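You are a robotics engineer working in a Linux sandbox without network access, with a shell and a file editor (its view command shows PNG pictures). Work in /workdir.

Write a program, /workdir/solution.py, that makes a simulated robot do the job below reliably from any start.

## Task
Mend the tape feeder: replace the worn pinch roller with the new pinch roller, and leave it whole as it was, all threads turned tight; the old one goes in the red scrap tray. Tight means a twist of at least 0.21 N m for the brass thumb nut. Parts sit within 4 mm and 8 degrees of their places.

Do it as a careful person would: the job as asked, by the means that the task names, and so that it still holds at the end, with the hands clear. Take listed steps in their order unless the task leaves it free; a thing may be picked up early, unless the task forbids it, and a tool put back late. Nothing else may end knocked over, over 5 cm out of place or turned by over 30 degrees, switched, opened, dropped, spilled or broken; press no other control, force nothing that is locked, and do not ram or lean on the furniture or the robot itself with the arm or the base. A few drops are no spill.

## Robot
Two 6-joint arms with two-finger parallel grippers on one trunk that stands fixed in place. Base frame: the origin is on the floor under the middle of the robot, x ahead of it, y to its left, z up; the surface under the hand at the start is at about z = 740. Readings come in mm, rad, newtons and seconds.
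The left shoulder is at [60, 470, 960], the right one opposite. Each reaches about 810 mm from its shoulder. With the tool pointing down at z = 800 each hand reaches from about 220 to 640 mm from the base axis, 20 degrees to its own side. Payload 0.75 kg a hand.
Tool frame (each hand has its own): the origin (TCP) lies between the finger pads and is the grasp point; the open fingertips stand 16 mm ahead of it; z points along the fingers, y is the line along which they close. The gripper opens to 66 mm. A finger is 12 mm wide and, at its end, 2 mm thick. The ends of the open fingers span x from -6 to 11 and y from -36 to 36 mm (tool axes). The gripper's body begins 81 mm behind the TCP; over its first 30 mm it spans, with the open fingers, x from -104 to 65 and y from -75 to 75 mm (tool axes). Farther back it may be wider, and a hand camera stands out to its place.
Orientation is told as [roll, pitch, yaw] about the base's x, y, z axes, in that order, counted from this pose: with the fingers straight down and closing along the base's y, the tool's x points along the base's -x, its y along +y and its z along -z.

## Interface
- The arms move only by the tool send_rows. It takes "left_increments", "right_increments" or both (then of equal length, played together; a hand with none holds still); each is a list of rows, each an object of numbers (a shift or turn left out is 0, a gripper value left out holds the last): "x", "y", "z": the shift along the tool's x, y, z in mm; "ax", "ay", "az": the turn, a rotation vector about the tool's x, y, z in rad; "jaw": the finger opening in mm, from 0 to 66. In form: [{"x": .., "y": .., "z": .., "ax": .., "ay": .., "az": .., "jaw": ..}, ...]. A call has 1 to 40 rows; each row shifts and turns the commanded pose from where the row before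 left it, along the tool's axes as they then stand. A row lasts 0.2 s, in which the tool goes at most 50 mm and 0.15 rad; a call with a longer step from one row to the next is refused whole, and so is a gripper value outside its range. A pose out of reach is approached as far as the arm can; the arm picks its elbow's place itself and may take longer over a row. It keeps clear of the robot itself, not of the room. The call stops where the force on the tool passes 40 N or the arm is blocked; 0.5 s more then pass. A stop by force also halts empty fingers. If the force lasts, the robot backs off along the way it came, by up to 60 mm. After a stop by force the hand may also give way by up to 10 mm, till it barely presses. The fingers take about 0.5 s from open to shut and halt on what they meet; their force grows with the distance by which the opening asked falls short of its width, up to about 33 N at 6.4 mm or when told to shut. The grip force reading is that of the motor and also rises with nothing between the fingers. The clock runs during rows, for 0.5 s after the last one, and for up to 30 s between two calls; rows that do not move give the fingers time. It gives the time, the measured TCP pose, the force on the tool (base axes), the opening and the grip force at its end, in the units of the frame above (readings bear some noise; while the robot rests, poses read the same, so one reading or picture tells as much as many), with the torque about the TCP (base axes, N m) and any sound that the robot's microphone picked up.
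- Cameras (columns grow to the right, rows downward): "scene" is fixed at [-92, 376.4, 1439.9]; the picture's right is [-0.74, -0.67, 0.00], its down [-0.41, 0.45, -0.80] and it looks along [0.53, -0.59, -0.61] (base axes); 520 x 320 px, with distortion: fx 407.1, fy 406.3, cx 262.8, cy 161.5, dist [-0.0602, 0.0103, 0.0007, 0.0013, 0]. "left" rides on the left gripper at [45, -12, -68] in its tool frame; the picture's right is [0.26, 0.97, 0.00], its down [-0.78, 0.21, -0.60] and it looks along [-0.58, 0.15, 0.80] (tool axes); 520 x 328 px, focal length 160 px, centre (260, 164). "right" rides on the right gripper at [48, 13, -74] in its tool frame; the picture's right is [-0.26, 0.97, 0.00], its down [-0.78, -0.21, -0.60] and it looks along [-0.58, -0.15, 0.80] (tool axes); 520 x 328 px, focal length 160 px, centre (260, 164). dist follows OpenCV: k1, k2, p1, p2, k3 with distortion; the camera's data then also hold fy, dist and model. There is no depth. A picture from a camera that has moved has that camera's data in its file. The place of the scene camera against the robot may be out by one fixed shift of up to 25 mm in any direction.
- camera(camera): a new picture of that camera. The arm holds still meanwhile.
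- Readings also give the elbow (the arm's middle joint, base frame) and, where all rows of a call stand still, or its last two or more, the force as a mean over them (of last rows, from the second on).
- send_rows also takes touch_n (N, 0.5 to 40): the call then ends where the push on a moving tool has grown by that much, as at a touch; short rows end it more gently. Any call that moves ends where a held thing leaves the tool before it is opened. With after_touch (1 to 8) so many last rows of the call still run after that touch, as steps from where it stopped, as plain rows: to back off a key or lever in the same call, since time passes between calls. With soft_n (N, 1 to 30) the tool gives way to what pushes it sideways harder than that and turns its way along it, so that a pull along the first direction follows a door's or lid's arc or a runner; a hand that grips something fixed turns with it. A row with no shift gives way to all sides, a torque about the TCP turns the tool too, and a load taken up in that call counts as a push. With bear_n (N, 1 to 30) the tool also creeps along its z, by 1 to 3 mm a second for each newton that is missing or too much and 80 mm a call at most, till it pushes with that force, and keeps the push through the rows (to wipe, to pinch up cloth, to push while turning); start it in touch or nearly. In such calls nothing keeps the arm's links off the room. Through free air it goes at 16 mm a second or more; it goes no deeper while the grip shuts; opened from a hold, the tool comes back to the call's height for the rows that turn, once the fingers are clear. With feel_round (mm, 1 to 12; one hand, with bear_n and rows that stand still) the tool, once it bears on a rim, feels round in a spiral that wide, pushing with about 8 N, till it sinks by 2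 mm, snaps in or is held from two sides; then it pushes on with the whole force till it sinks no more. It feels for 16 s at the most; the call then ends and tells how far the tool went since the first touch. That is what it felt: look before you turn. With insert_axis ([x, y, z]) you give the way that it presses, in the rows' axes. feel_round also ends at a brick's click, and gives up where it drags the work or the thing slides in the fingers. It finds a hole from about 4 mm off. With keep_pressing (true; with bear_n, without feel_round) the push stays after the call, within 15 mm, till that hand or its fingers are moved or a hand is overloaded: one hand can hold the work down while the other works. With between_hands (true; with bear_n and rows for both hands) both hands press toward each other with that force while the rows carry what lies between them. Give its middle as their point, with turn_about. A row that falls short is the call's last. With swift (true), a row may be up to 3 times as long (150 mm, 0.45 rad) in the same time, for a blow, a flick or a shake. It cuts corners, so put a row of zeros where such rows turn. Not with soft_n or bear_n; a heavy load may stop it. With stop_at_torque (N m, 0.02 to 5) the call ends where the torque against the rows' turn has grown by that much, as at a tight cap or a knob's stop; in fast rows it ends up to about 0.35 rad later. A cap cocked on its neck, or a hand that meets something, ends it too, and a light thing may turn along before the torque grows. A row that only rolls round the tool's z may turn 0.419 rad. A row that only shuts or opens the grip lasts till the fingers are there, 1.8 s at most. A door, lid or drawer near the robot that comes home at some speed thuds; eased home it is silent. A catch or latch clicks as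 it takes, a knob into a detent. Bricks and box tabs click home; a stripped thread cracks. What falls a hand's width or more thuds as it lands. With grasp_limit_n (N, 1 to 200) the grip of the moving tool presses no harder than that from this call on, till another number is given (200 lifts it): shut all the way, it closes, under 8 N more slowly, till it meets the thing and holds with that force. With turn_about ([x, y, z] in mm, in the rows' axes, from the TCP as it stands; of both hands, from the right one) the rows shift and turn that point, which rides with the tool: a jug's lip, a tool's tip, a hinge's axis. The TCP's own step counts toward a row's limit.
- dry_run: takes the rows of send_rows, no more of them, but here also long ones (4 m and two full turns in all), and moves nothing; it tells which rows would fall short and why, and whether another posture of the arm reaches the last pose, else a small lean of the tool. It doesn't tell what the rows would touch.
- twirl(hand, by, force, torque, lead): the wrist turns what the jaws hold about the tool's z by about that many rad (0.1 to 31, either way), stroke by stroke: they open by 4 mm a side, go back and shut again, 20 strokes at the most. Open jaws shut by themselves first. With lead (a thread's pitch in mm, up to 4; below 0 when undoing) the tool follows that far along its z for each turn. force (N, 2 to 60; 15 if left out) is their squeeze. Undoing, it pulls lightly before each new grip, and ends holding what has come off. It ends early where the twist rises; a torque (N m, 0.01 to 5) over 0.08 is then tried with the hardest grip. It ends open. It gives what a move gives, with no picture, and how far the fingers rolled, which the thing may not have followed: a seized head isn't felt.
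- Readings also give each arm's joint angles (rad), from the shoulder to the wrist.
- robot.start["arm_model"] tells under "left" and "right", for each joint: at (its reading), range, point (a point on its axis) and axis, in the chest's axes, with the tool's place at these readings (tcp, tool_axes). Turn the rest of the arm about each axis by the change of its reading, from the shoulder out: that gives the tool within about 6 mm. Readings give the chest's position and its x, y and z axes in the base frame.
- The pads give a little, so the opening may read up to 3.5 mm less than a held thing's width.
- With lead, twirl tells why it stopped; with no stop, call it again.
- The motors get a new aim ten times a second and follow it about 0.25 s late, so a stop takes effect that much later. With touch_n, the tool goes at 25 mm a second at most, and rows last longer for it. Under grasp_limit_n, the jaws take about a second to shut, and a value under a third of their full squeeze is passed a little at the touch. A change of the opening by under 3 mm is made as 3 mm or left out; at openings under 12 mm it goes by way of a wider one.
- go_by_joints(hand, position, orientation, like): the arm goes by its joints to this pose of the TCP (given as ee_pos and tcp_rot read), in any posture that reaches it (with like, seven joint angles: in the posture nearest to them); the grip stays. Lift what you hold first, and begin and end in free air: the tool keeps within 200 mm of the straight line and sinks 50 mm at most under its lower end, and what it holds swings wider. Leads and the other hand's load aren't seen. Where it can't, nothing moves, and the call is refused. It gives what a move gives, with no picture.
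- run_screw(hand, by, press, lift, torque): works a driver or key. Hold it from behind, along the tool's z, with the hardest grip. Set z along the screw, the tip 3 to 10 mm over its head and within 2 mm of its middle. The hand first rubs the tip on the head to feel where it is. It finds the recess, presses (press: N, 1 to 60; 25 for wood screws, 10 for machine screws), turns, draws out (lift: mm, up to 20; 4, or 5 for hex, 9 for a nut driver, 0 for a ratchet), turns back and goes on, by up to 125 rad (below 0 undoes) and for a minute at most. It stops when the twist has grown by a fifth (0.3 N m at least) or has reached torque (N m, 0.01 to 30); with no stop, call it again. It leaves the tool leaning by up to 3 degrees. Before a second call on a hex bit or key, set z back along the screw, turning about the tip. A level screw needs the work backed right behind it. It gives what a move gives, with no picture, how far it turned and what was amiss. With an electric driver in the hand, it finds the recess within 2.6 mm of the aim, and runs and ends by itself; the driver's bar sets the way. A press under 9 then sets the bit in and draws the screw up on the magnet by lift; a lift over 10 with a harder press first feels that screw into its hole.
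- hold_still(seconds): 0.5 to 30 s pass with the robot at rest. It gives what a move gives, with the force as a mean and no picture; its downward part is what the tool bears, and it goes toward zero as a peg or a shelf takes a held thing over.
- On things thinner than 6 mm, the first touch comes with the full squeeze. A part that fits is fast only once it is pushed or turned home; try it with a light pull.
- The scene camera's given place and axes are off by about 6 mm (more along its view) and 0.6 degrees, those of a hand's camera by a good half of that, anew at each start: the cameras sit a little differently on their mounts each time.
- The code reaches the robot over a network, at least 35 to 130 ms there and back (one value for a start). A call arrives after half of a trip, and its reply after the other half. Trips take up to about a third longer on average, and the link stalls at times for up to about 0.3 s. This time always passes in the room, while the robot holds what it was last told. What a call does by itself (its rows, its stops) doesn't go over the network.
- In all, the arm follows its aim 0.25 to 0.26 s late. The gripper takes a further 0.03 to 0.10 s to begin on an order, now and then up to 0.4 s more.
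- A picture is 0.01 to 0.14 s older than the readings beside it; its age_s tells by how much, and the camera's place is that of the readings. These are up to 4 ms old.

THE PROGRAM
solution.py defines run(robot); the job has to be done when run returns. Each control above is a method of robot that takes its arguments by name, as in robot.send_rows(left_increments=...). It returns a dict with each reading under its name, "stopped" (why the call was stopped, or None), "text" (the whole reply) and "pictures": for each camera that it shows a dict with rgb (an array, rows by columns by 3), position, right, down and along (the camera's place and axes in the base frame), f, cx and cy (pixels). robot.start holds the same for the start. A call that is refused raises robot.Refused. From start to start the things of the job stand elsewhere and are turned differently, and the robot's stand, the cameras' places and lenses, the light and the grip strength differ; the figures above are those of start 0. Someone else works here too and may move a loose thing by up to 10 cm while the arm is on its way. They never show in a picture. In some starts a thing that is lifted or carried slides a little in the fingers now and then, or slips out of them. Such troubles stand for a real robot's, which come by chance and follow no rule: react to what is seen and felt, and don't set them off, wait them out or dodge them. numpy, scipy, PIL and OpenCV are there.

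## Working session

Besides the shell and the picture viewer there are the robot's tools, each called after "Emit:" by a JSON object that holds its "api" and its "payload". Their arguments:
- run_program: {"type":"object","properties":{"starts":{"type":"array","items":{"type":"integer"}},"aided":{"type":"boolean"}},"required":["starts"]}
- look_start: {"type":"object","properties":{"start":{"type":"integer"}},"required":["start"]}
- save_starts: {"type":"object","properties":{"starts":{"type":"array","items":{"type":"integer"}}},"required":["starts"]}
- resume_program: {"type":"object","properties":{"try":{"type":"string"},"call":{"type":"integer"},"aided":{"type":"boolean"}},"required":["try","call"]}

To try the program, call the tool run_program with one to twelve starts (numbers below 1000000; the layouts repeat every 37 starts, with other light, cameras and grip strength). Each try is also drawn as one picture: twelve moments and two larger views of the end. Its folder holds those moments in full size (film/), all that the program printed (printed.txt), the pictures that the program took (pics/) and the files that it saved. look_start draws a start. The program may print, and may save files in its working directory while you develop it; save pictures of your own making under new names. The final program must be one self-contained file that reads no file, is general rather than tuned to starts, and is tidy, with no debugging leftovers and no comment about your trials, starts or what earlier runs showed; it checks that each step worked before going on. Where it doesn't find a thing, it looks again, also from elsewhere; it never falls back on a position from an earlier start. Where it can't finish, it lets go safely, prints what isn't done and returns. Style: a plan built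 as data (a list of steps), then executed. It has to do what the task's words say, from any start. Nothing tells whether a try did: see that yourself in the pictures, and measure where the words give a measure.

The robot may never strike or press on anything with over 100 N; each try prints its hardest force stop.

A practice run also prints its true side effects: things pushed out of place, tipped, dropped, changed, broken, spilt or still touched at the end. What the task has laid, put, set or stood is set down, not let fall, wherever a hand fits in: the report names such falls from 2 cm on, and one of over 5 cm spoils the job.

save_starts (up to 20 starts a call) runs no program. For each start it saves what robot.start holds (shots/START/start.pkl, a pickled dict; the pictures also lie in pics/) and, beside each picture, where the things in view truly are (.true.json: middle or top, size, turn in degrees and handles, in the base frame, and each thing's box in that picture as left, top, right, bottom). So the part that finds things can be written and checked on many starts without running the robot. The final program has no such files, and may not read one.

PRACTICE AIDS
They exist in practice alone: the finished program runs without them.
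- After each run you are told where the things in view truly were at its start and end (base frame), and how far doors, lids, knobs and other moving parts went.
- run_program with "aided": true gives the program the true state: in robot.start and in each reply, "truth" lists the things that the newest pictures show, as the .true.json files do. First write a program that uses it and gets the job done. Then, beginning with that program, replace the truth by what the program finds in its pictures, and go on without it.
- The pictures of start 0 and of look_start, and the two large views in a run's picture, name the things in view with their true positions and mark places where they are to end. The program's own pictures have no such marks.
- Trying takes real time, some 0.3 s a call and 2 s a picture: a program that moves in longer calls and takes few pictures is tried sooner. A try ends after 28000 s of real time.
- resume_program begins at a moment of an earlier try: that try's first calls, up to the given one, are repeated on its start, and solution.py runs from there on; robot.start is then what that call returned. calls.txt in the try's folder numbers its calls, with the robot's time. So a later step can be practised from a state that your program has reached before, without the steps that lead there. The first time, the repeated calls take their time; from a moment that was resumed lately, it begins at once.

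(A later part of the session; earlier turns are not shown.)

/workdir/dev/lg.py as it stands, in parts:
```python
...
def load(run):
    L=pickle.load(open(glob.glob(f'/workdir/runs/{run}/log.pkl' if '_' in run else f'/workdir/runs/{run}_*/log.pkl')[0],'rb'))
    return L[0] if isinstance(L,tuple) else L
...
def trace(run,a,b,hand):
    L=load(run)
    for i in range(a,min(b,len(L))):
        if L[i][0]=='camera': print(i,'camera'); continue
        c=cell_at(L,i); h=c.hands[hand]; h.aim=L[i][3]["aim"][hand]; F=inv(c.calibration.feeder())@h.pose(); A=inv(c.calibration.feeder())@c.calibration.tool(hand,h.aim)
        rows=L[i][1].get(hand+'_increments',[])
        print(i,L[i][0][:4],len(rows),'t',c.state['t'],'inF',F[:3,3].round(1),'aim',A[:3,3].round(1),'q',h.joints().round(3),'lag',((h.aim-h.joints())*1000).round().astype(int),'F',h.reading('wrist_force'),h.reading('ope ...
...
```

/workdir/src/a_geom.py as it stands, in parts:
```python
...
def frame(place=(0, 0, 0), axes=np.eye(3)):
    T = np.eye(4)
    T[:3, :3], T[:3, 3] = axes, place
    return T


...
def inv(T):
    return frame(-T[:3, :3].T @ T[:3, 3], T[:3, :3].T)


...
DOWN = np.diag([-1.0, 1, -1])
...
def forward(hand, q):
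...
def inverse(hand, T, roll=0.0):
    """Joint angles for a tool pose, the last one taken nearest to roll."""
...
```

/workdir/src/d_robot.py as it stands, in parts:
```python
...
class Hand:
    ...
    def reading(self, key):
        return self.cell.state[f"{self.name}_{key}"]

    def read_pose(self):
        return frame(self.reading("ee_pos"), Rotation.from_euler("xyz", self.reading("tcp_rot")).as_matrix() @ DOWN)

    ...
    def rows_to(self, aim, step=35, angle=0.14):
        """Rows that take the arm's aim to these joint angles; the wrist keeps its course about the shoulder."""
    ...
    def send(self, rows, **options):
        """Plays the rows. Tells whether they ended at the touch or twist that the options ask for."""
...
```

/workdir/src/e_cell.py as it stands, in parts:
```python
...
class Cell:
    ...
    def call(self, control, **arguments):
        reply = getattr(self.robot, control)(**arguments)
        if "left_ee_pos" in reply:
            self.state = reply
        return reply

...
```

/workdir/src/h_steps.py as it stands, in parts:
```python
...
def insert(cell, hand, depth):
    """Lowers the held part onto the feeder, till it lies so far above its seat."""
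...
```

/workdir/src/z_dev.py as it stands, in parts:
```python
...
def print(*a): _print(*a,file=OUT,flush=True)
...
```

```bash
cd /workdir; for s in 8 11; do sed -n '/settle/,$p' runs/013_start$s/out.txt | grep -E 'roll 0.03|twirl|sound|crack' | tail -22 | sed -E "s/miss \[0. 0. 0.\] \[0. 0. 0.\]//" | cut -c1-200; done; cd dev; python3 - <<'E'
from lg import *
L=load('013_start16')
for i in list(range(96,130))+list(range(146,164)):
    e=L[i]; j=np.delete(e[2]['right_joint angles'],2); print(i,(j*1000).round().astype(int),((e[3]['aim']['right']-j)*1000).round().astype(int))
E
```

```text
  roll 0.03 False l t 210.5 inF [-70.8   0.3 116. ]  lag [  0 -14   9   4 -11 -14] q6 0.00 F [-2.9, 2.6, -0.8] [-0.04, -0.09, 0.14] jaw 27.0 32.6
  roll 0.03 False l t 211.3 inF [-70.8   0.4 116. ]  lag [  0 -15  10   4 -13 -20] q6 -0.02 F [-2.8, 3.4, 0.3] [-0.02, -0.12, 0.18] jaw 27.0 32.6
  roll 0.03 False l t 212.0 inF [-70.8   0.4 116. ]  lag [  0 -15  10   4 -12 -18] q6 -0.05 F [-8.3, 8.4, -0.1] [-0.15, -0.22, 0.19] jaw 27.0 33.0
  roll 0.03 False l t 212.8 inF [-70.8   0.4 116. ]  lag [  0 -15   9   4 -12 -19] q6 -0.08 F [-7.2, 7.3, -0.1] [-0.1, -0.25, 0.23] jaw 27.0 32.8
  roll 0.03 False l t 213.6 inF [-70.8   0.4 116. ]  lag [  0 -15  10   4 -13 -21] q6 -0.11 F [-2.8, 2.4, -0.3] [0.03, -0.17, 0.23] jaw 27.0 33.0
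  roll 0.03 False l t 214.5 inF [-70.8   0.4 116. ]  lag [  0 -15  10   4 -12 -23] q6 -0.14 F [-2.9, 3.9, 0.3] [-0.12, -0.26, 0.22] jaw 27.0 33.2
  roll 0.03 False l t 215.3 inF [-70.8   0.4 116. ]  lag [  0 -15   9   5 -11 -25] q6 -0.17 F [-3.2, 3.4, -0.2] [0.0, -0.17, 0.28] jaw 27.0 32.7
  roll 0.03 False l t 216.0 inF [-70.8   0.6 116. ]  lag [  0 -16  11   5 -14 -25] q6 -0.20 F [-3.1, 3.2, 0.0] [0.02, -0.04, 0.3] jaw 27.0 32.6
  roll 0.03 False l t 216.8 inF [-70.7   0.5 116. ]  lag [  0 -16  11   5 -13 -32] q6 -0.22 F [-2.4, 1.0, -0.3] [0.03, -0.02, 0.28] jaw 27.0 33.0
  roll 0.03 False l t 217.7 inF [-70.6   0.6 116. ]  lag [  0 -16  11   5 -13 -27] q6 -0.26 F [-2.2, 2.3, 0.1] [0.08, 0.05, 0.26] jaw 26.8 32.9
  roll 0.03 False l t 218.5 inF [-70.6   0.5 116.2]  lag [  0 -16  11   3 -13 -25] q6 -0.29 F [-1.5, 2.2, -0.2] [0.14, 0.02, 0.28] jaw 26.8 32.8
  roll 0.03 False l t 219.2 inF [-70.3   0.3 116. ]  lag [ -1 -16  11   5 -12 -17] q6 -0.32 F [2.2, -2.9, 2.0] [0.07, 0.13, 0.17] jaw 26.6 33.2
  roll 0.03 False l t 220.0 inF [-70.5   0.5 116. ]  lag [  0 -16  11   4 -12 -16] q6 -0.36 F [-1.1, 0.8, 1.3] [-0.06, 0.01, 0.14] jaw 26.5 32.7
  roll 0.03 False l t 220.8 inF [-70.5   0.5 116. ]  lag [  0 -17  12   4 -14 -19] q6 -0.38 F [-2.6, 2.4, 0.9] [-0.04, -0.07, 0.12] jaw 26.5 32.7
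  roll 0.03 False l t 221.5 inF [-70.4   0.4 116.1]  lag [  0 -16  12   5 -14 -20] q6 -0.41 F [-2.2, 1.3, -0.2] [0.05, 0.02, 0.23] jaw 26.3 32.6
  roll 0.03 False l t 222.4 inF [-70.4   0.4 116.1]  lag [  0 -16  12   5 -13 -26] q6 -0.44 F [-3.0, 2.5, -0.1] [-0.02, -0.12, 0.2] jaw 26.3 33.0
  roll 0.03 False l t 223.1 inF [-70.4   0.4 116.1]  lag [  0 -16  11   5 -13 -24] q6 -0.47 F [1.0, -2.3, 0.6] [0.2, 0.13, 0.31] jaw 26.3 32.5
  roll 0.03 False l t 223.9 inF [-70.3   0.3 116.1]  lag [ -1 -16  11   5 -12 -30] q6 -0.49 F [-2.8, 1.4, -0.2] [-0.01, -0.09, 0.33] jaw 26.3 33.4
  roll 0.03 False l t 224.6 inF [-70.3   0.4 116.2]  lag [  0 -16  13   3 -13 -30] q6 -0.52 F [0.5, -2.9, 0.0] [0.2, 0.13, 0.36] jaw 26.3 33.2
  roll 0.03 False l t 225.4 inF [-70.2   0.3 116.1]  lag [  0 -16  12   4 -12 -34] q6 -0.55 F [-3.3, 2.1, -0.4] [0.0, -0.12, 0.36] jaw 26.3 33.4
  [call 270 twirl] None ['fingers rolled: -2.007', 'strokes: 4']
  [call 272 twirl] the twist at the wrist rose to the torque asked for ['fingers rolled: 1.885', 'strokes: 3', 'stopped: the twist at the wrist rose to the torque asked for']
  roll 0.03 False r t 223.8 inF [ 69.7   0.4 116.6]  lag [  2 -12   4   0   3  24] q6 -0.01 F [0.5, 0.5, 0.5] [-0.37, -0.12, 0.16] jaw 26.1 32.6
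  roll 0.03 False r t 224.6 inF [ 69.7   0.4 116.6]  lag [  0 -12   4   4   3  10] q6 0.04 F [-1.0, -1.1, 0.1] [0.28, 0.14, 0.18] jaw 26.1 33.1
  roll 0.03 False r t 225.3 inF [ 69.7   0.4 116.6]  lag [  1 -12   4   1   3  29] q6 0.05 F [0.8, -0.2, 0.4] [-0.34, -0.11, 0.21] jaw 26.1 32.8
  roll 0.03 False r t 226.1 inF [ 69.8   0.4 116.5]  lag [ -1 -13   4   7   2   5] q6 0.10 F [0.4, -1.2, 0.0] [0.31, 0.14, 0.16] jaw 26.1 33.3
  roll 0.03 False r t 226.9 inF [ 69.7   0.4 116.6]  lag [  1 -13   4   3   2  27] q6 0.11 F [0.0, -0.4, 0.1] [-0.32, -0.12, 0.24] jaw 26.1 33.3
  roll 0.03 False r t 227.8 inF [ 69.8   0.4 116.6]  lag [  1 -13   4   2   2  30] q6 0.14 F [0.6, -0.7, -0.2] [-0.31, -0.07, 0.29] jaw 26.1 33.0
  roll 0.03 False r t 228.6 inF [ 69.7   0.4 116.5]  lag [  0 -13   4   6   2  20] q6 0.18 F [3.1, 1.4, 2.3] [-0.11, 0.32, 0.26] jaw 26.1 33.6
  roll 0.03 False r t 229.4 inF [ 69.7   0.4 116.6]  lag [  0 -12   3   4   5  29] q6 0.20 F [-0.3, -0.1, -0.3] [-0.21, -0.16, 0.32] jaw 26.1 32.9
  roll 0.03 False r t 230.2 inF [ 69.8   0.4 116.6]  lag [  0 -12   3   4   4  36] q6 0.22 F [-0.3, -1.0, -0.2] [-0.24, -0.09, 0.38] jaw 26.1 33.4
  roll 0.03 False r t 231.0 inF [ 69.8   0.4 116.6]  lag [  1 -12   3   2   4  39] q6 0.25 F [0.6, -0.4, 0.9] [-0.23, -0.03, 0.42] jaw 26.1 33.2
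  roll 0.03 False r t 231.9 inF [ 69.8   0.3 116.7]  lag [  1 -12   3   3   3  37] q6 0.28 F [-2.7, -1.2, -0.3] [0.18, -0.22, 0.39] jaw 26.1 32.8
  roll 0.03 False r t 232.7 inF [ 69.8   0.4 116.6]  lag [  1 -12   2   4   5  37] q6 0.31 F [2.9, 1.7, 2.2] [-0.15, 0.3, 0.44] jaw 26.1 32.8
  roll 0.03 False r t 233.5 inF [ 69.8   0.4 116.6]  lag [  0 -12   3   4   4  46] q6 0.33 F [-0.2, -1.4, 0.7] [-0.04, -0.13, 0.52] jaw 26.4 33.2
  roll 0.03 False r t 234.3 inF [ 69.8   0.4 116.6]  lag [  1 -12   3   2   4  52] q6 0.35 F [-0.5, -2.1, 0.3] [0.0, -0.12, 0.57] jaw 26.4 32.5
  roll 0.03 False r t 235.1 inF [ 69.9   0.3 116.6]  lag [  1 -12   4   3   2  48] q6 0.39 F [-1.7, -1.5, 0.9] [0.11, -0.16, 0.61] jaw 26.4 33.1
  roll 0.03 False r t 236.0 inF [ 69.9   0.2 116.6]  lag [  1 -12   4   2   2  56] q6 0.41 F [-1.4, -2.3, 1.3] [0.1, -0.18, 0.64] jaw 26.4 33.7
  roll 0.03 False r t 236.8 inF [ 70.   -0.  116.6]  lag [  1 -11   2   2   3  53] q6 0.44 F [-1.7, -1.9, 1.1] [0.2, -0.11, 0.59] jaw 26.4 32.5
  roll 0.03 False r t 237.6 inF [ 70.2  -0.7 116.4]  lag [ -1 -11   1   4   2  38] q6 0.49 F [-0.7, -2.3, 6.1] [0.27, 0.01, 0.56] jaw 26.4 32.7
  roll 0.03 False r t 238.4 inF [ 70.2  -1.  116.4]  lag [ -2 -10   0   5   3  37] q6 0.52 F [-3.0, -3.8, 6.5] [0.27, -0.06, 0.53] jaw 26.7 33.4
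  roll 0.03 False r t 239.2 inF [ 70.1  -1.1 116.6]  lag [ -2 -11   2   4  -1  37] q6 0.55 F [-5.3, -5.0, 2.2] [0.22, -0.01, 0.53] jaw 26.7 33.1
  [call 275 twirl] None ['fingers rolled: -2.007', 'strokes: 3']
  [call 277 twirl] the twist at the wrist rose to the torque asked for ['fingers rolled: 0.506', 'strokes: 2', 'stopped: the twist at the wrist rose to the torque asked for']
96 [ 871  696  552    0 1698    2] [ 5  4 -2  0  2 -2]
97 [ 880  696  555    0 1698    0] [ 4  4 -5  0  2  0]
98 [ 888  696  550    0 1703    0] [ 4  4  0  0 -3  0]
99 [ 895  698  539    0 1710    0] [  5   2  11   0 -10   0]
100 [ 895  710  550    0 1700   -2] [ 5 10  0  0  0  2]
101 [ 897  730  552    0 1702   -2] [ 3 10 -2  0 -2  2]
102 [ 897  752  550    0 1703   -2] [ 3  8  0  0 -3  2]
103 [ 895  773  546    0 1705   -2] [ 5  7  4  0 -5  2]
104 [ 897  773  536   -2 1712   -2] [  3 -13  14   2 -12   2]
105 [ 897  773  541   -2 1705    0] [  3 -33   9   2  -5   0]
106 [ 897  763  538    2 1710    0] [  3 -43  12  -2 -10   0]
107 [ 897  738  546    0 1703    0] [  3 -38   4   0  -3   0]
108 [ 897  721  543    0 1707    0] [  3 -41   7   0  -7   0]
109 [ 897  696  546    0 1707    0] [  3 -36   4   0  -7   0]
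110 [ 899  681  539    0 1709    0] [  1 -41  11   0  -9   0]
111 [ 899  653  543    0 1705    0] [  1 -33   7   0  -5   0]
112 [ 899  653  546    0 1703    0] [  1 -13   4   0  -3   0]
113 [ 899  653  564    0 1691    0] [  1   7 -14   0   9   0]
114 [ 897  672  541   -2 1705    0] [ 3  8  9  2 -5  0]
115 [ 897  698  541    0 1709    0] [ 3  2  9  0 -9  0]
116 [ 897  702  550    0 1700    0] [ 3 -2  8  0  0  0]
117 [ 897  700  553    0 1705    0] [ 3  0 13  0 -5  0]
118 [ 897  705  552    2 1712    0] [  3  -5  22  -2 -12   0]
119 [ 897  707  557    0 1712    0] [  3  -7  25   0 -12   0]
120 [ 897  716  534    0 1728    0] [  3 -16  40   0 -28   0]
121 [ 897  717  546    0 1710    0] [  3 -17  20   0 -10   0]
122 [ 897  716  552   -2 1703    0] [  3 -16   6   2  -3   0]
123 [ 897  716  539   -2 1710    0] [  3 -16  11   2 -10   0]
124 [ 899  716  510   -2 1723    0] [  1 -16  32   2 -23   0]
125 [ 899  716  510   -2 1717    0] [  1 -16  24   2 -17   0]
126 [ 899  716  517   -3 1707    0] [  1 -16   9   3  -7   0]
127 [ 899  716  503   -3 1712    0] [  1 -16  15   3 -12   0]
128 [ 899  716  524    0 1698    0] [  1 -16   2   0   2   0]
129 [ 899  716  529   -2 1702    0] [  1 -16   5   2  -2   0]
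146 [ 899  714  545  -12 1703    0] [  1 -14   5   4  -3   0]
147 [ 899  714  543   -3 1705    2] [  1 -14   7   3  -5  -2]
148 [ 899  714  546    0 1707    2] [  1 -14   4   0   1  -2]
149 [ 899  714  531    0 1731    2] [  1 -14  19   0 -15  -2]
150 [ 899  714  534    0 1728    2] [  1 -14  16   0  -4  -2]
151 [ 899  714  539    0 1735    2] [  1 -14  11   0  -3  -2]
152 [ 899  714  527    0 1742    2] [  1 -14  23   0 -18  -2]
153 [ 899  714  527    0 1726    2] [  1 -14  23   0 -10  -2]
154 [ 899  714  527   -2 1721    2] [  1 -14  23   2 -13  -2]
155 [ 899  714  539   -2 1703    2] [  1 -14  11   2  -3  -2]
156 [ 899  714  539   -2 1702    2] [  1 -14  11   2 -10  -2]
157 [ 899  714  538   -2 1698    2] [  1 -14  12   2 -14  -2]
158 [ 899  714  531   -2 1689    2] [  1 -14  19   2 -13  -2]
159 [ 899  714  553   -2 1667    2] [  1 -14  -3   2   1  -2]
160 [ 899  714  546    0 1672    2] [  1 -14   4   0   4  -2]
161 [ 899  714  541    0 1691    2] [  1 -14   9   0  -7  -2]
162 [ 899  714  560    0 1682    2] [  1 -14 -10   0  10  -2]
163 [ 899  714  543   -2 1703    2] [  1 -14   7   2  -3  -2]
```

```bash
cd /workdir/src; cat > x6.py <<'E'
def experiment(cell):
    h=cell.hands['right']
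    def J(): return np.delete(h.reading('joint angles'),2)
    def tell(tag): print(tag,'t',cell.state['t'],'j',(J()*1000).round().astype(int),'lag',((h.aim-J())*1000).round().astype(int),'dT',(forward(h.name,h.aim)-h.read_pose())[:3,3].round(1))
    def go(q,**k): h.send(h.rows_to(np.array(q,float),**k)); tell('go')
    def tour():
        for q in ([.9,.7,.55,0,1.7,0],[.2,-.39,1.96,0,1.55,0],[.9,.3,1.3,0,1.5,1.5],[.9,0,2.2,0,.6,0],[.3,.5,.8,0,1.7,-1]):
            d=np.array([.03,.08,.08,.04,.04,.04]); h.send(h.rows_to(q-d)); go(q); h.send(h.rows_to(q+d)); go(q)
    B=np.array([.2,-.39,1.96,0,1.55,0]); T=forward('right',B)
    r=cell.call('go_by_joints',hand='right',position=T[:3,3].tolist(),orientation=Rotation.from_matrix(T[:3,:3]@DOWN).as_euler('xyz').tolist(),like=np.insert(B,2,0).tolist()); print(r['text'])
    h.aim=B; tell('gbj'); h.send([{'x':0.}]*3); tell('zero'); tour()
    print(h.send([{'x':5.},{'x':-5.},{'x':5.},{'x':-5.}],touch_n=.5)); tell('touch'); h.send([{'x':0.}]*3); tell('zero'); tour()
    for q3 in (.5,.62,.8):
        q=np.array([.9,.6,q3,0,1.7,0]); h.send(h.rows_to(q-[0,.1,.1,0,0,0])); go(q)
        for d in (1,1,1,1,1,1,-1,-1,-1,-1,-1,-1,-1,-1): go(h.aim+[0,0,.008*d,0,0,0])
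        for d in (1,1,1,1): go(h.aim+[0,.006*d,0,0,0,0])
        print()
E
./mk x6.py
```

```text
(no output)
```

Emit:
{"api": "run_program", "payload": {"starts": [16,8], "aided": true}}

```text
start 16: the program ran to its end; ended at 123 s after 104 calls; force stops 0; side effects: none; picture: runs/014_start16/film.png
truly, at the start (base frame, mm): tape feeder frame middle [344.0, -7.0, 794.0], turned -86.0 degrees; drive roller middle [344.0, -7.0, 772.0], turned -86.0 degrees; new pinch roller middle [549.0, 226.0, 758.0], turned 81.0 degrees; pressure bridge middle [344.0, -7.0, 826.0], turned -86.0 degrees; brass thumb nut middle [339.0, 63.0, 843.0], turned -86.0 degrees; brass thumb nut middle [349.0, -77.0, 843.0], turned -86.0 degrees; worn pinch roller middle [344.0, -7.0, 806.0], turned -86.0 degrees; red scrap tray top [465.0, -270.0, 744.0], turned -90.0 degrees; roller rest middle [475.0, 250.0, 755.0], turned -90.0 degrees; red scrap tray middle [465.0, -270.0, 760.0], turned -90.0 degrees; leaflet middle [711.0, -71.0, 873.0], turned -94.0 degrees
truly, at the end (base frame, mm): tape feeder frame middle [344.0, -7.0, 794.0], turned -86.0 degrees; drive roller middle [344.0, -7.0, 772.0], turned -86.0 degrees; new pinch roller middle [549.0, 226.0, 758.0], turned 81.0 degrees; pressure bridge middle [344.0, -7.0, 826.0], turned -86.0 degrees; brass thumb nut middle [339.0, 63.0, 843.0], turned -86.0 degrees; brass thumb nut middle [349.0, -77.0, 843.0], turned -86.0 degrees; worn pinch roller middle [344.0, -7.0, 806.0], turned -86.0 degrees; red scrap tray top [465.0, -270.0, 744.0], turned -90.0 degrees; roller rest middle [475.0, 250.0, 755.0], turned -90.0 degrees; red scrap tray middle [465.0, -270.0, 760.0], turned -90.0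 degrees; leaflet middle [711.0, -71.0, 873.0], turned -94.0 degrees

start 8: the program ran to its end; ended at 122 s after 104 calls; force stops 0; side effects: none; picture: runs/014_start8/film.png
truly, at the start (base frame, mm): tape feeder frame middle [441.0, 50.0, 794.0], turned -49.0 degrees; drive roller middle [441.0, 50.0, 772.0], turned -49.0 degrees; new pinch roller middle [327.0, 341.0, 758.0], turned -128.0 degrees; pressure bridge middle [441.0, 50.0, 826.0], turned -49.0 degrees; brass thumb nut middle [395.0, 102.0, 843.0], turned -49.0 degrees; brass thumb nut middle [487.0, -3.0, 843.0], turned -49.0 degrees; worn pinch roller middle [441.0, 50.0, 806.0], turned -49.0 degrees; red scrap tray top [465.0, -170.0, 744.0], turned -90.0 degrees; red scrap tray middle [465.0, -170.0, 760.0], turned -90.0 degrees; roller rest middle [475.0, 350.0, 755.0], turned -90.0 degrees; leaflet middle [687.0, -4.0, 873.0], turned -92.0 degrees; square sign block middle [305.0, -420.0, 755.0], turned -104.0 degrees; aluminium spacer middle [380.0, -420.0, 751.0], turned -85.0 degrees; cotton word block middle [460.0, -415.0, 755.0], turned -84.0 degrees
truly, at the end (base frame, mm): tape feeder frame middle [441.0, 50.0, 794.0], turned -49.0 degrees; drive roller middle [441.0, 50.0, 772.0], turned -49.0 degrees; new pinch roller middle [327.0, 341.0, 758.0], turned -128.0 degrees; pressure bridge middle [441.0, 50.0, 826.0], turned -49.0 degrees; brass thumb nut middle [395.0, 102.0, 843.0], turned -49.0 degrees; brass thumb nut middle [487.0, -3.0, 843.0], turned -49.0 degrees; worn pinch roller middle [441.0, 50.0, 806.0], turned -49.0 degrees; red scrap tray top [465.0, -170.0, 744.0], turned -90.0 degrees; red scrap tray middle [465.0, -170.0,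 760.0], turned -90.0 degrees; roller rest middle [475.0, 350.0, 755.0], turned -90.0 degrees; leaflet middle [687.0, -4.0, 873.0], turned -92.0 degrees; cotton word block middle [460.0, -415.0, 755.0], turned -84.0 degrees
```

```bash
cd /workdir; cut -c1-200 runs/014_start16/out.txt; grep -E '^(go|gbj|zero|touch)' runs/014_start8/out.txt | head -24
```

```text
  [call 1 go_by_joints] None []
t: 1.7
left_ee_pos: [336.8, 108.4, 1001.6]
left_tcp_rot: [0.011, 0.01, -0.002]
left_wrist_force: [0.1, 0.0, 0.3]
left_ft_torque: [0.15, 0.07, 0.0]
left_opening: 66.0
left_grasp_force: 0.0
left_joint angles: [0.916, 0.351, 0.0, 1.288, 0.002, 1.518, 0.915]
left_elbow: [157.1, 344.1, 1221.0]
right_ee_pos: [303.1, -419.0, 1055.8]
right_tcp_rot: [-0.002, 0.004, 0.201]
right_wrist_force: [6.1, 1.5, 2.9]
right_ft_torque: [0.02, 0.19, -0.04]
right_opening: 66.0
right_grasp_force: 0.2
right_joint angles: [0.208, -0.363, 0.0, 1.953, -0.002, 1.553, 0.007]
right_elbow: [10.1, -481.1, 1261.9]
chest position: [-0.0, -0.1, 959.9]
chest axes: [[1.0, -0.0001, 0.0], [0.0001, 1.0, 0.0], [0.0, 0.0, 1.0]]
gbj t 1.7 j [ 208 -363 1953   -2 1553    7] lag [ -8 -27   7   2  -3  -7] dT [-2.2 -2.2  5. ]
zero t 2.8 j [ 208 -363 1957   -2 1553    7] lag [ -8 -27   3   2  -3  -7] dT [-1.8 -1.8  5.5]
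go t 7.6 j [ 897  700  571   -2 1691   -9] lag [  3   0 -21   2   9   9] dT [-1.   1.9  6.5]
go t 10.1 j [ 902  752  559    2 1705    2] lag [ -2 -52  -9  -2  -5  -2] dT [ 0.3 -2.2 31.7]
go t 14.7 j [ 195 -393 1957   -3 1545   -7] lag [5 3 3 3 5 7] dT [-1.6  1.5 -1.6]
go t 16.7 j [ 204 -363 1972    0 1559    2] lag [ -4 -27 -12   0  -9  -2] dT [ 2.6 -0.8 10.4]
go t 20.7 j [ 895  300 1302   -2 1491 1496] lag [ 5  0 -2  2  9  4] dT [-2.4  0.5  0.8]
go t 22.7 j [ 901  342 1316    7 1504 1501] lag [ -1 -42 -16  -7  -4  -1] dT [ 2.8  1.2 23.8]
go t 27.0 j [ 894    2 2199   -2  593   -9] lag [ 6 -2  1  2  7  9] dT [-2.8  0.9 -0.2]
go t 29.4 j [ 901   37 2211    7  606   -9] lag [ -1 -37 -11  -7  -6   9] dT [ 5.9  6.4 17.1]
go t 33.8 j [  297   499   808    -7  1689 -1000] lag [ 3  1 -8  7 11  0] dT [-1.7  2.2  1.5]
go t 36.3 j [  300   546   820     2  1700 -1000] lag [  0 -46 -20  -2   0   0] dT [-1.7 -0.7 29.8]
  [call 23 send_rows] stopped in row 1 (right hand): the force on the tool changed by as much as was asked; the commanded pose now lies on the row's line, as far along as the tool got ["stopped in row
True
touch t 37.0 j [  298   546   815     0  1700 -1000] lag [ 2 -3  4 -1 -3  1] dT [0. 0. 0.]
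zero t 38.2 j [  298   546   815    -2  1700 -1000] lag [ 2 -3  4  1 -3  1] dT [0.  0.  0.1]
go t 42.0 j [ 902  693  536  -12 1700   -3] lag [-2  7 14 12  0  3] dT [-1.   0.2 -9.3]
go t 44.4 j [ 909  740  541  -10 1712    7] lag [ -9 -40   9  10 -12  -7] dT [ 1.9 -3.3 20.2]
go t 49.0 j [ 190 -415 1958    3 1546   -9] lag [10 25  2 -3  4  9] dT [ 1.5  2.3 -6.8]
go t 51.2 j [ 201 -382 1972    7 1557    3] lag [ -1  -8 -12  -7  -7  -3] dT [ 3.7 -1.   5.4]
go t 55.2 j [ 902  283 1297  -14 1494 1501] lag [-2 17  3 14  6 -1] dT [-1.7  1.2 -8.6]
go t 57.2 j [ 908  328 1307   -7 1510 1506] lag [ -8 -28  -7   7 -10  -6] dT [ 3.1  0.8 14.6]
go t 61.5 j [ 899  -17 2197  -23  597   12] lag [  1  17   3  23   3 -12] dT [-3.6 -0.1 -7.8]
go t 64.0 j [ 902   16 2210  -10  607   10] lag [ -2 -16 -10  10  -7 -10] dT [3.5 5.2 9.1]
go t 68.3 j [  295   480   805     0  1689 -1007] lag [ 5 20 -5  0 11  7] dT [ 0.3  3.1 -9.6]
go t 70.9 j [ 298  529  805    5 1707 -997] lag [  2 -29  -5  -5  -7  -3] dT [-0.4 -1.1 16.5]
go t 75.0 j [ 904  579  510  -12 1691   -3] lag [ -4  21 -10  12   9   3] dT [ 1.9  1.9 -8.9]
go t 75.9 j [ 904  593  506  -12 1705   -3] lag [-4  7  2 12 -5  3] dT [ 1.6  1.6 -4.6]
go t 76.7 j [ 904  593  520  -10 1698   -3] lag [-4  7 -4 10  2  3] dT [ 1.3  0.9 -2.8]
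go t 77.5 j [ 906  593  527  -12 1696   -3] lag [-6  7 -3 12  4  3] dT [ 0.7  0.4 -2.8]
go t 78.3 j [ 906  593  534  -10 1700   -3] lag [-6  7 -2 10  0  3] dT [ 1.4  0.8 -3.1]
go t 79.1 j [ 906  593  541   -9 1702   -3] lag [-6  7 -1  9 -2  3] dT [ 1.9  0.4 -3.1]
go t 79.9 j [ 906  595  552  -10 1696   -3] lag [-6  5 -4 10  4  3] dT [ 1.1  0.5 -1.8]
go t 80.7 j [ 906  593  543  -10 1705   -3] lag [-6  7 -3 10 -5  3] dT [ 1.9  1.5 -2.3]
go t 81.5 j [ 906  597  532   -9 1707   -3] lag [-6  3  0  9 -7  3] dT [ 2.2  1.  -1.3]
go t 82.2 j [ 906  597  531   -9 1698   -3] lag [-6  3 -7  9  2  3] dT [ 1.3 -0.2  0.3]
go t 83.0 j [ 906  597  527  -10 1698   -3] lag [ -6   3 -11  10   2   3] dT [1.5 0.1 1.9]
go t 83.8 j [ 906  597  518  -10 1695   -3] lag [ -6   3 -10  10   5   3] dT [ 0.8 -0.5  1. ]
go t 84.6 j [ 906  599  492  -10 1712   -3] lag [ -6   1   8  10 -12   3] dT [ 1.8  0.8 -3. ]
go t 85.4 j [ 906  604  497  -10 1700   -3] lag [-6 -4 -5 10  0  3] dT [ 0.7 -0.8  3.2]
go t 86.2 j [ 906  604  497  -10 1691   -3] lag [ -6  -4 -13  10   9   3] dT [-0.1 -1.4  6.3]
go t 87.0 j [ 906  602  485   -9 1700   -3] lag [-6  4 -1  9  0  3] dT [ 1.7  0.  -1.7]
go t 87.8 j [ 906  604  487   -9 1702   -3] lag [-6  8 -3  9 -2  3] dT [ 2.3  1.  -3.5]
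go t 88.6 j [ 906  616  478  -10 1705   -3] lag [-6  2  6 10 -5  3] dT [ 1.5  0.6 -3.1]
go t 89.3 j [ 906  618  476  -12 1703   -3] lag [-6  6  8 12 -3  3] dT [ 1.5  1.  -6.2]

go t 91.5 j [ 904  586  618   -9 1696    0] lag [-4 14  2  9  4  0] dT [ 1.6  0.1 -8.6]
go t 92.3 j [ 904  588  628   -9 1695    0] lag [-4 12  0  9  5  0] dT [ 1.1  0.3 -6.6]
go t 93.1 j [ 904  593  632   -9 1700    0] lag [-4  7  4  9  0  0] dT [ 1.  -0.  -5.4]
go t 93.9 j [ 904  599  634   -9 1707    0] lag [-4  1 10  9 -7  0] dT [ 0.9 -0.  -4. ]
go t 94.7 j [ 904  599  648  -10 1700    0] lag [-4  1  4 10  0  0] dT [ 0.3 -0.6 -2.2]
go t 95.7 j [ 904  600  668  -12 1696    0] lag [-4  0 -8 12  4  0] dT [0.4 0.2 2.3]
go t 96.5 j [ 904  600  667  -12 1698    0] lag [-4  0  1 12  2  0] dT [ 0.  -0.2 -0.4]
go t 97.3 j [ 904  600  663   -9 1702    0] lag [-4  0 -3  9 -2  0] dT [1.2 0.4 0.8]
go t 98.2 j [ 904  600  646  -10 1707    0] lag [-4  0  6 10 -7  0] dT [ 1.   0.4 -2.5]
go t 99.0 j [ 904  600  648  -10 1696    0] lag [-4  0 -4 10  4  0] dT [ 0.3 -0.5  0.6]
go t 99.9 j [ 904  600  627  -10 1709    0] lag [-4  0  9 10 -9  0] dT [ 1.3  0.6 -2.3]
go t 100.7 j [ 904  600  627   -9 1707    0] lag [-4  0  1  9 -7  0] dT [1.5 0.6 0.4]
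go t 101.5 j [ 904  600  611   -9 1709    0] lag [-4  0  9  9 -9  0] dT [ 1.3  0.4 -2.4]
go t 102.3 j [ 904  602  609   -9 1700    0] lag [-4 -2  3  9  0  0] dT [ 0.5 -0.5 -0.3]
go t 103.1 j [ 904  604  586   -9 1714    0] lag [ -4  -4  18   9 -14   0] dT [ 1.2  0.6 -3. ]
go t 103.9 j [ 904  604  592  -10 1705    0] lag [-4  2 12 10 -5  0] dT [ 0.8 -0.3 -4.8]
go t 104.8 j [ 904  606  609  -10 1693    0] lag [-4  6 -5 10  7  0] dT [ 0.6 -0.4 -2.8]
go t 105.7 j [ 904  611  606  -10 1700    0] lag [-4  7 -2 10  0  0] dT [ 1.3  0.7 -3.2]
go t 106.5 j [ 904  613  607  -10 1695    0] lag [-4 11 -3 10  5  0] dT [ 0.7  0.4 -6. ]

go t 108.7 j [ 904  588  794  -10 1698    2] lag [-4 12  6 10  2 -2] dT [ 0.1 -0.4 -7.8]
go t 109.5 j [ 904  593  798   -9 1700    2] lag [-4  7 10  9  0 -2] dT [-0.2 -0.9 -6.9]
go t 110.2 j [ 904  593  805   -9 1700    2] lag [-4  7 11  9  0 -2] dT [-0.4 -1.  -7.1]
go t 111.0 j [ 904  595  819   -9 1698    2] lag [-4  5  5  9  2 -2] dT [ 0.  -0.6 -5. ]
go t 111.8 j [ 904  595  826   -9 1698    2] lag [-4  5  6  9  2 -2] dT [-0.1 -0.9 -4.7]
go t 112.6 j [ 904  595  834   -9 1698    2] lag [-4  5  6  9  2 -2] dT [-0.3 -1.1 -4.4]
go t 113.4 j [ 904  595  838   -9 1700    2] lag [-4  5 10  9  0 -2] dT [-0.3 -0.9 -5.3]
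go t 114.3 j [ 904  599  833  -10 1705    2] lag [-4  1  7 10 -5 -2] dT [ 0.2  0.  -2.8]
go t 115.3 j [ 904  602  819  -10 1710    2] lag [ -4  -2  13  10 -10  -2] dT [ 0.3  0.1 -3.2]
go t 116.1 j [ 904  602  819   -7 1707    2] lag [-4 -2  5  7 -7 -2] dT [ 0.8  0.  -0.8]
go t 116.9 j [ 904  602  819   -9 1703    2] lag [-4 -2 -3  9 -3 -2] dT [1.2 0.5 1.5]
go t 117.7 j [ 904  602  808   -9 1703    2] lag [-4 -2  0  9 -3 -2] dT [0.8 0.5 1. ]
go t 118.5 j [ 904  602  801  -10 1703    2] lag [-4 -2 -1 10 -3 -2] dT [1.  0.9 1.6]
go t 119.3 j [ 904  602  792  -10 1703    2] lag [-4 -2  0 10 -3 -2] dT [0.5 0.7 1. ]
go t 120.1 j [ 904  602  782  -10 1705    2] lag [-4 -2  2 10 -5 -2] dT [0.7 0.6 0.1]
go t 120.8 j [ 904  602  780  -10 1702    2] lag [-4  4  4 10 -2 -2] dT [ 0.3  0.4 -3.2]
go t 121.6 j [ 904  606  784  -10 1702    2] lag [-4  6  0 10 -2 -2] dT [ 0.8  0.5 -4.2]
go t 122.4 j [ 904  609  782  -10 1700    2] lag [-4  9  2 10  0 -2] dT [ 0.7  0.7 -5.9]
go t 123.4 j [ 904  616  785  -10 1700    2] lag [-4  8 -1 10  0 -2] dT [ 0.8  0.4 -3.7]

gbj t 1.8 j [ 208 -363 1955   -3 1555   10] lag [ -8 -27   5   3  -5 -10] dT [-2.2 -2.1  5. ]
zero t 3.0 j [ 206 -365 1958   -3 1555    9] lag [ -6 -25   2   3  -5  -9] dT [-1.3 -1.3  5.6]
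go t 7.7 j [ 899  710  538   -3 1703   -2] lag [  1 -10  12   3  -3   2] dT [-1.4 -0.5  1.8]
go t 10.0 j [ 906  745  571    0 1698    9] lag [ -6 -45 -21   0   2  -9] dT [ 2.1 -2.8 31.4]
go t 14.6 j [ 194 -394 1958   -2 1546   -7] lag [6 4 2 2 4 7] dT [-0.6  1.8 -1.1]
go t 16.6 j [ 202 -367 1974    2 1557    2] lag [ -2 -23 -14  -2  -7  -2] dT [ 2.2 -0.5 10.2]
go t 20.6 j [ 892  304 1295    0 1496 1491] lag [ 8 -4  5  0  4  9] dT [-4.2  1.3 -0. ]
go t 22.5 j [ 899  344 1311    5 1506 1497] lag [  1 -44 -11  -5  -6   3] dT [ 1.7  1.2 23.1]
go t 26.6 j [ 895   -5 2203   -2  600   -9] lag [ 5  5 -3  2  0  9] dT [-1.   2.  -1.4]
go t 29.0 j [ 902   30 2213   -5  607    7] lag [ -2 -30 -13   5  -7  -7] dT [ 6.   6.3 15.4]
go t 33.5 j [  300   504   792    -7  1700 -1004] lag [ 0 -4  8  7  0  4] dT [-1.2  0.6  0.2]
go t 36.0 j [ 307  545  817   -3 1698 -993] lag [ -7 -45 -17   3   2  -7] dT [-1.4 -3.5 28.4]
touch t 36.7 j [ 304  541  819   -5 1691 -995] lag [ 0 -3  5  0 -3  1] dT [0. 0. 0.]
zero t 37.9 j [ 305  541  820   -5 1691 -995] lag [-1 -3  4  0 -3  1] dT [ 0.  -0.1  0. ]
go t 42.0 j [ 906  693  539  -14 1700    2] lag [-6  7 11 14  0 -2] dT [ 0.5 -0.8 -8.1]
go t 44.3 j [ 909  754  501   -9 1731    5] lag [ -9 -54  49   9 -31  -5] dT [ 1.  -4.5 14.8]
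go t 48.8 j [ 202 -410 1951    2 1548   -2] lag [-2 20  9 -2  2  2] dT [ 0.8 -0.8 -7.5]
go t 50.7 j [ 197 -380 1963    7 1559   -3] lag [  3 -10  -3  -7  -9   3] dT [ 1.7 -0.3  3.7]
go t 54.7 j [ 906  281 1300  -12 1496 1503] lag [-6 19  0 12  4 -3] dT [ 0.8  0.8 -8.3]
go t 56.6 j [ 904  330 1306  -10 1503 1503] lag [ -4 -30  -6  10  -3  -3] dT [ 0.1  0.9 15.4]
go t 60.8 j [ 894  -17 2192  -16  600   -2] lag [ 6 17  8 16  0  2] dT [-5.4 -0.1 -9.1]
go t 63.1 j [ 908   17 2206  -19  606   19] lag [ -8 -17  -6  19  -6 -19] dT [3.8 3.4 8.9]
go t 67.5 j [  295   485   796    -2  1696 -1005] lag [ 5 15  4  2  4  5] dT [ 0.4  2.8 -9. ]
go t 69.9 j [ 300  522  808    3 1709 -998] lag [  0 -22  -8  -3  -9  -2] dT [ 0.8 -0.3 13.6]
```

```bash
cd /workdir/dev; grep -n 'MARK' ../runs/012_start16/out.txt ../runs/012_start11/out.txt ../runs/012_start8/out.txt | grep -E 'scrap|roller in|bridge on'; python3 - <<'E' | cut -c1-200
from lg import *
np.set_printoptions(precision=3)
for run in ('012_start16','012_start11','012_start8'):
    L,M=pickle.load(open(f'/workdir/runs/{run}/log.pkl','rb')); a=M['scrap'][0]
    k=[i for i in range(a,a+40) if L[i][0]=='send_rows' and any(r.get('jaw')==0 for v in L[i][1].values() if isinstance(v,list) for r in v)][0]
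    trace(run,k-1,k+11,'left' if 'left_increments' in L[k][1] else 'right'); print()
L=load('014_start16'); B=np.array([.2,-.39,1.96,0,1.55,0])
for run in ('014_start16','014_start8'):
  L=load(run); r=L[1][2]; Tm=frame(r['right_ee_pos'],Rotation.from_euler('xyz',r['right_tcp_rot']).as_matrix()@DOWN); W=Tm@inv(forward('right',B))
  for i in range(4,23,2):
    j=np.delete(L[i][2]['right_joint angles'],2); a=inverse('right',W@forward('right',L[i][3]['aim']['right']),j[5]); print(i,j,((a-j)*1000).round())
E
```

```text
../runs/012_start16/out.txt:170:==== MARK scrap call 142 t 278.6
../runs/012_start16/out.txt:200:==== MARK roller in call 173 t 315.0
../runs/012_start16/out.txt:250:==== MARK bridge on call 219 t 368.0
../runs/012_start11/out.txt:162:==== MARK scrap call 129 t 263.6
../runs/012_start11/out.txt:188:==== MARK roller in call 153 t 293.1
../runs/012_start11/out.txt:264:==== MARK bridge on call 220 t 375.3
../runs/012_start8/out.txt:175:==== MARK scrap call 326 t 534.8
../runs/012_start8/out.txt:206:==== MARK roller in call 355 t 575.0
../runs/012_start8/out.txt:273:==== MARK bridge on call 415 t 639.9
151 send 2 t 290.8 inF [-3.1  0.2 73.6] aim [-5.5 -2.1 89.4] q [ 1.026  0.841  1.08  -0.001  1.214 -0.59 ] lag [  4 -37  16   7  -1  -9] F [7.8, 11.1, -2.6] 53.4 
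152 send 2 t 292.5 inF [-2.6  0.4 73.1] aim [-4.7  0.  81.1] q [ 1.025  0.84   1.084 -0.001  1.21  -0.592] lag [  2 -17   4   3  -2   0] F [2.5, 4.6, 0.1] 35.4 
153 send 3 t 293.8 inF [-1.2 -0.6 74.4] aim [-7.4  1.9 96.8] q [ 1.026  0.84   1.08  -0.002  1.225 -0.592] lag [  1 -42   1   4  -6   0] F [-1.3, -1.0, -5.3] 35.4 
154 send 2 t 294.8 inF [-0.9 -0.7 74.9] aim [ -6.3   3.2 100.6] q [ 1.026  0.838  1.082 -0.002  1.225 -0.592] lag [ -2 -45  -4   4   3   0] F [-0.6, -0.5, -7.2] 35.4 
155 send 1 t 295.6 inF [-0.5 -0.9 77.8] aim [ -6.2   3.1 104.3] q [ 1.025  0.834  1.08  -0.001  1.233 -0.593] lag [ -1 -46  -6   3   3   1] F [0.1, -0.2, -6.5] 35.4 
156 send 1 t 296.4 inF [-0.6 -0.9 81.4] aim [ -6.    3.1 108.1] q [ 1.025  0.829  1.077 -0.001  1.241 -0.592] lag [ -1 -46  -5   3   3   1] F [-0.2, 0.8, -7.3] 35.4 
157 send 1 t 297.2 inF [-0.8 -1.2 84.4] aim [ -5.9   3.  111.8] q [ 1.026  0.824  1.076 -0.001  1.246 -0.592] lag [ -2 -46  -8   2   7   0] F [-1.0, 1.7, -8.5] 35.4 
158 send 1 t 297.9 inF [-0.6 -1.  88.4] aim [ -5.8   2.9 115.6] q [ 1.025  0.819  1.071 -0.001  1.257 -0.592] lag [ -1 -46  -7   3   5   0] F [0.0, 0.4, -7.6] 35.4 
159 send 1 t 298.7 inF [-0.7 -1.  92.8] aim [ -5.7   2.8 119.3] q [ 1.025  0.814  1.066 -0.001  1.267 -0.592] lag [ -1 -45  -6   3   3   0] F [0.1, -0.4, -6.8] 35.4 
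160 send 1 t 299.5 inF [-0.7 -1.1 97. ] aim [ -5.6   2.8 123.1] q [ 1.025  0.807  1.063 -0.001  1.276 -0.592] lag [ -1 -44  -8   2   4   1] F [0.4, 1.7, -7.8] 35.4 
161 camera
162 send 18 t 303.8 inF [266.3 104.4  74.2] aim [269.  102.2  69.3] q [ 0.469  0.551  1.628 -0.006  0.958 -1.08 ] lag [  0   8   6 -10  -2  15] F [1.4, 0.4, 1.0] 35.4 

135 send 1 t 273.1 inF [-3.4 -0.5 73.7] aim [-0.7 -1.6 71.4] q [ 0.824  0.476  1.767 -0.026  0.896 -0.68 ] lag [-4  1  9  6 -3 -4] F [1.0, 0.3, 3.0] 53.4 
136 send 2 t 274.8 inF [-3.5  0.3 73.6] aim [-4.3  1.6 79.9] q [ 0.822  0.477  1.766 -0.024  0.895 -0.683] lag [ -1 -15   0   0   3   4] F [-0.2, -0.6, 0.6] 35.4 
137 send 3 t 276.0 inF [-3.3  0.7 75. ] aim [-8.1  5.  92.4] q [ 0.822  0.476  1.761 -0.028  0.904 -0.683] lag [ -1 -37  -7   4   6   3] F [1.8, 1.3, -4.1] 35.4 
138 send 1 t 276.8 inF [-2.8  0.5 76. ] aim [-7.1  4.6 95.5] q [ 0.822  0.474  1.761 -0.029  0.909 -0.678] lag [ -4 -42  -7  10  11  -2] F [1.8, 1.9, -7.1] 35.4 
139 send 2 t 277.8 inF [-3.5  0.2 79.4] aim [-7.7  5.1 99.9] q [ 0.822  0.467  1.76  -0.025  0.914 -0.68 ] lag [ -5 -42 -11   7  16  -6] F [-0.4, 0.0, -6.9] 35.4 
140 send 1 t 278.6 inF [-3.2  0.3 83.4] aim [ -7.6   5.  103.7] q [ 0.821  0.457  1.76  -0.023  0.922 -0.683] lag [ -3 -40 -13   5  18  -4] F [-0.8, -0.5, -7.3] 35.4 
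141 send 1 t 279.9 inF [-2.9 -0.1 88.8] aim [ -8.1   4.2 107.4] q [ 0.822  0.447  1.756 -0.026  0.939 -0.685] lag [ -2 -37 -12   7  11  -1] F [-0.8, -1.3, -6.7] 33.6 
142 send 1 t 280.7 inF [-2.7 -0.1 90.8] aim [ -7.4   4.8 111.2] q [ 0.821  0.445  1.751 -0.024  0.95  -0.687] lag [ -4 -42 -10   6   9   0] F [-0.6, -0.3, -7.7] 33.6 
143 send 2 t 281.7 inF [-3.  -0.4 94.3] aim [ -7.9   4.  115. ] q [ 0.822  0.438  1.749 -0.022  0.958 -0.687] lag [ -2 -42 -12   4  12   8] F [0.3, -0.1, -7.3] 33.6 
144 send 2 t 282.7 inF [-2.4  0.4 98.3] aim [ -6.9   5.  118.7] q [ 0.822  0.431  1.745 -0.029  0.969 -0.684] lag [ -2 -41 -11   2  11   5] F [0.1, 0.2, -7.4] 33.6 
145 camera
146 send 15 t 286.6 inF [196.6 121.3  78.7] aim [199.7 118.7  76.9] q [ 0.282  0.462  1.772 -0.081  0.925 -1.249] lag [-2 -1 10 -8 -2 10] F [2.1, -0.2, 0.5] 33.6 

333 send 2 t 548.4 inF [ 4.8 -1.5 75.3] aim [ 4.8  1.1 93.3] q [0.94  1.086 0.627 0.006 1.135 1.82 ] lag [ -1 -42  28   2 -17  -2] F [1.2, 2.0, -2.8] 53.8 
334 send 2 t 550.1 inF [ 4.5 -1.3 76.9] aim [ 4.5 -0.4 84.4] q [0.941 1.087 0.62  0.003 1.142 1.824] lag [  0 -24  26   1 -19  -1] F [-10.8, -15.0, -1.1] 35.5 
335 send 4 t 551.4 inF [ 3.8 -1.3 83.1] aim [  3.7   2.9 104.8] q [0.942 1.087 0.599 0.003 1.166 1.825] lag [ -1 -46  26   1 -21  -3] F [-5.7, -6.9, -5.6] 35.5 
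336 send 1 t 552.4 inF [ 4.2 -2.1 78.7] aim [  4.8   1.2 102.7] q [0.942 1.088 0.611 0.002 1.155 1.826] lag [ -3 -51  26   3 -13  -3] F [10.4, 14.9, -3.8] 35.5 
337 send 2 t 553.4 inF [ 4.7 -1.5 84.1] aim [  4.3   2.8 112.3] q [0.94  1.083 0.603 0.004 1.166 1.824] lag [ -1 -49  10   1  -3  -1] F [-1.1, -1.0, -6.9] 35.5 
338 send 2 t 554.4 inF [ 5.2 -1.8 85.8] aim [  3.1   2.4 116. ] q [ 0.942  1.082  0.599 -0.004  1.173  1.835] lag [  2 -51   8  -1  -1  -1] F [7.1, 10.6, -5.2] 35.5 
339 send 2 t 555.5 inF [ 4.1 -1.9 92.2] aim [  4.2   2.5 119.8] q [ 0.942  1.081  0.58  -0.     1.196  1.833] lag [ -3 -53  20   5 -13  -7] F [-1.3, -1.8, -6.6] 35.5 
340 send 2 t 556.5 inF [ 4.4 -3.1 97.6] aim [  5.   -1.3 117. ] q [0.941 1.077 0.568 0.002 1.218 1.834] lag [ -2 -52  43   3 -26  -7] F [-3.2, -4.6, -4.0] 35.5 
341 send 2 t 557.4 inF [ 4.7 -2.5 93.4] aim [  4.6   0.8 121.4] q [0.941 1.077 0.584 0.    1.198 1.834] lag [ -2 -54  20   4  -7  -7] F [11.3, 14.9, -4.6] 35.5 
342 send 3 t 558.6 inF [ 5.  -2.7 99.7] aim [  4.2   2.1 131.1] q [0.941 1.07  0.575 0.    1.213 1.834] lag [ -1 -50   2   4   0  -6] F [-0.6, 0.3, -5.9] 35.5 
343 camera
344 send 28 t 564.9 inF [ 179.  -121.5   78.1] aim [ 181.3 -125.7   71. ] q [ 0.723  0.771  1.216 -0.203  1.218 -0.728] lag [ -2   4  19  -6 -12  -3] F [1.8, 1.3, 0.7] 35.5 

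4 [ 0.897  0.7    0.571 -0.002  1.691 -0.009] [ -2.  33. -49.  18.  24.   8.]
6 [0.902 0.752 0.559 0.002 1.705 0.002] [ -7. -19. -37.  14.  10.  -3.]
8 [ 0.195 -0.393  1.957 -0.003  1.545 -0.007] [13. 29. -2.  1.  9. 14.]
10 [ 0.204 -0.363  1.972  0.     1.559  0.002] [  4.  -1. -17.  -2.  -5.   5.]
12 [ 0.895  0.3    1.302 -0.002  1.491  1.496] [ -1.  24. -11.  17.  15.  -3.]
14 [0.901 0.342 1.316 0.007 1.504 1.501] [ -7. -18. -25.   8.   2.  -8.]
16 [ 0.894  0.002  2.199 -0.002  0.593 -0.009] [  4.  19.  -4.  29.  13. -11.]
18 [ 0.901  0.037  2.211  0.007  0.606 -0.009] [ -3. -16. -16.  20.  -0. -11.]
20 [ 0.297  0.499  0.808 -0.007  1.689 -1.   ] [  6.  30. -18.   7.  18.   2.]
22 [ 0.3    0.546  0.82   0.002  1.7   -1.   ] [  3. -17. -30.  -2.   7.   2.]
4 [ 0.899  0.71   0.538 -0.003  1.703 -0.002] [ -6.  29. -24.  17.  16.   2.]
6 [0.906 0.745 0.571 0.    1.698 0.009] [-13.  -6. -57.  14.  21.  -9.]
8 [ 0.194 -0.394  1.958 -0.002  1.546 -0.007] [16. 30. -3. -2.  8. 20.]
10 [ 0.202 -0.367  1.974  0.002  1.557  0.002] [  8.   3. -19.  -6.  -3.  11.]
12 [0.892 0.304 1.295 0.    1.496 1.491] [ 1. 23. -7. 14. 11.  4.]
14 [0.899 0.344 1.311 0.005 1.506 1.497] [ -6. -17. -23.   9.   1.  -2.]
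16 [ 0.895 -0.005  2.203 -0.002  0.6   -0.009] [  1.  28. -10.  25.   6.  -6.]
18 [ 0.902  0.03   2.213 -0.005  0.607  0.007] [ -6.  -7. -20.  28.  -1. -22.]
20 [ 0.3    0.504  0.792 -0.007  1.7   -1.004] [ 2. 26. -3.  5.  7.  8.]
22 [ 0.307  0.545  0.817 -0.003  1.698 -0.993] [ -5. -15. -28.   1.   9.  -3.]
```

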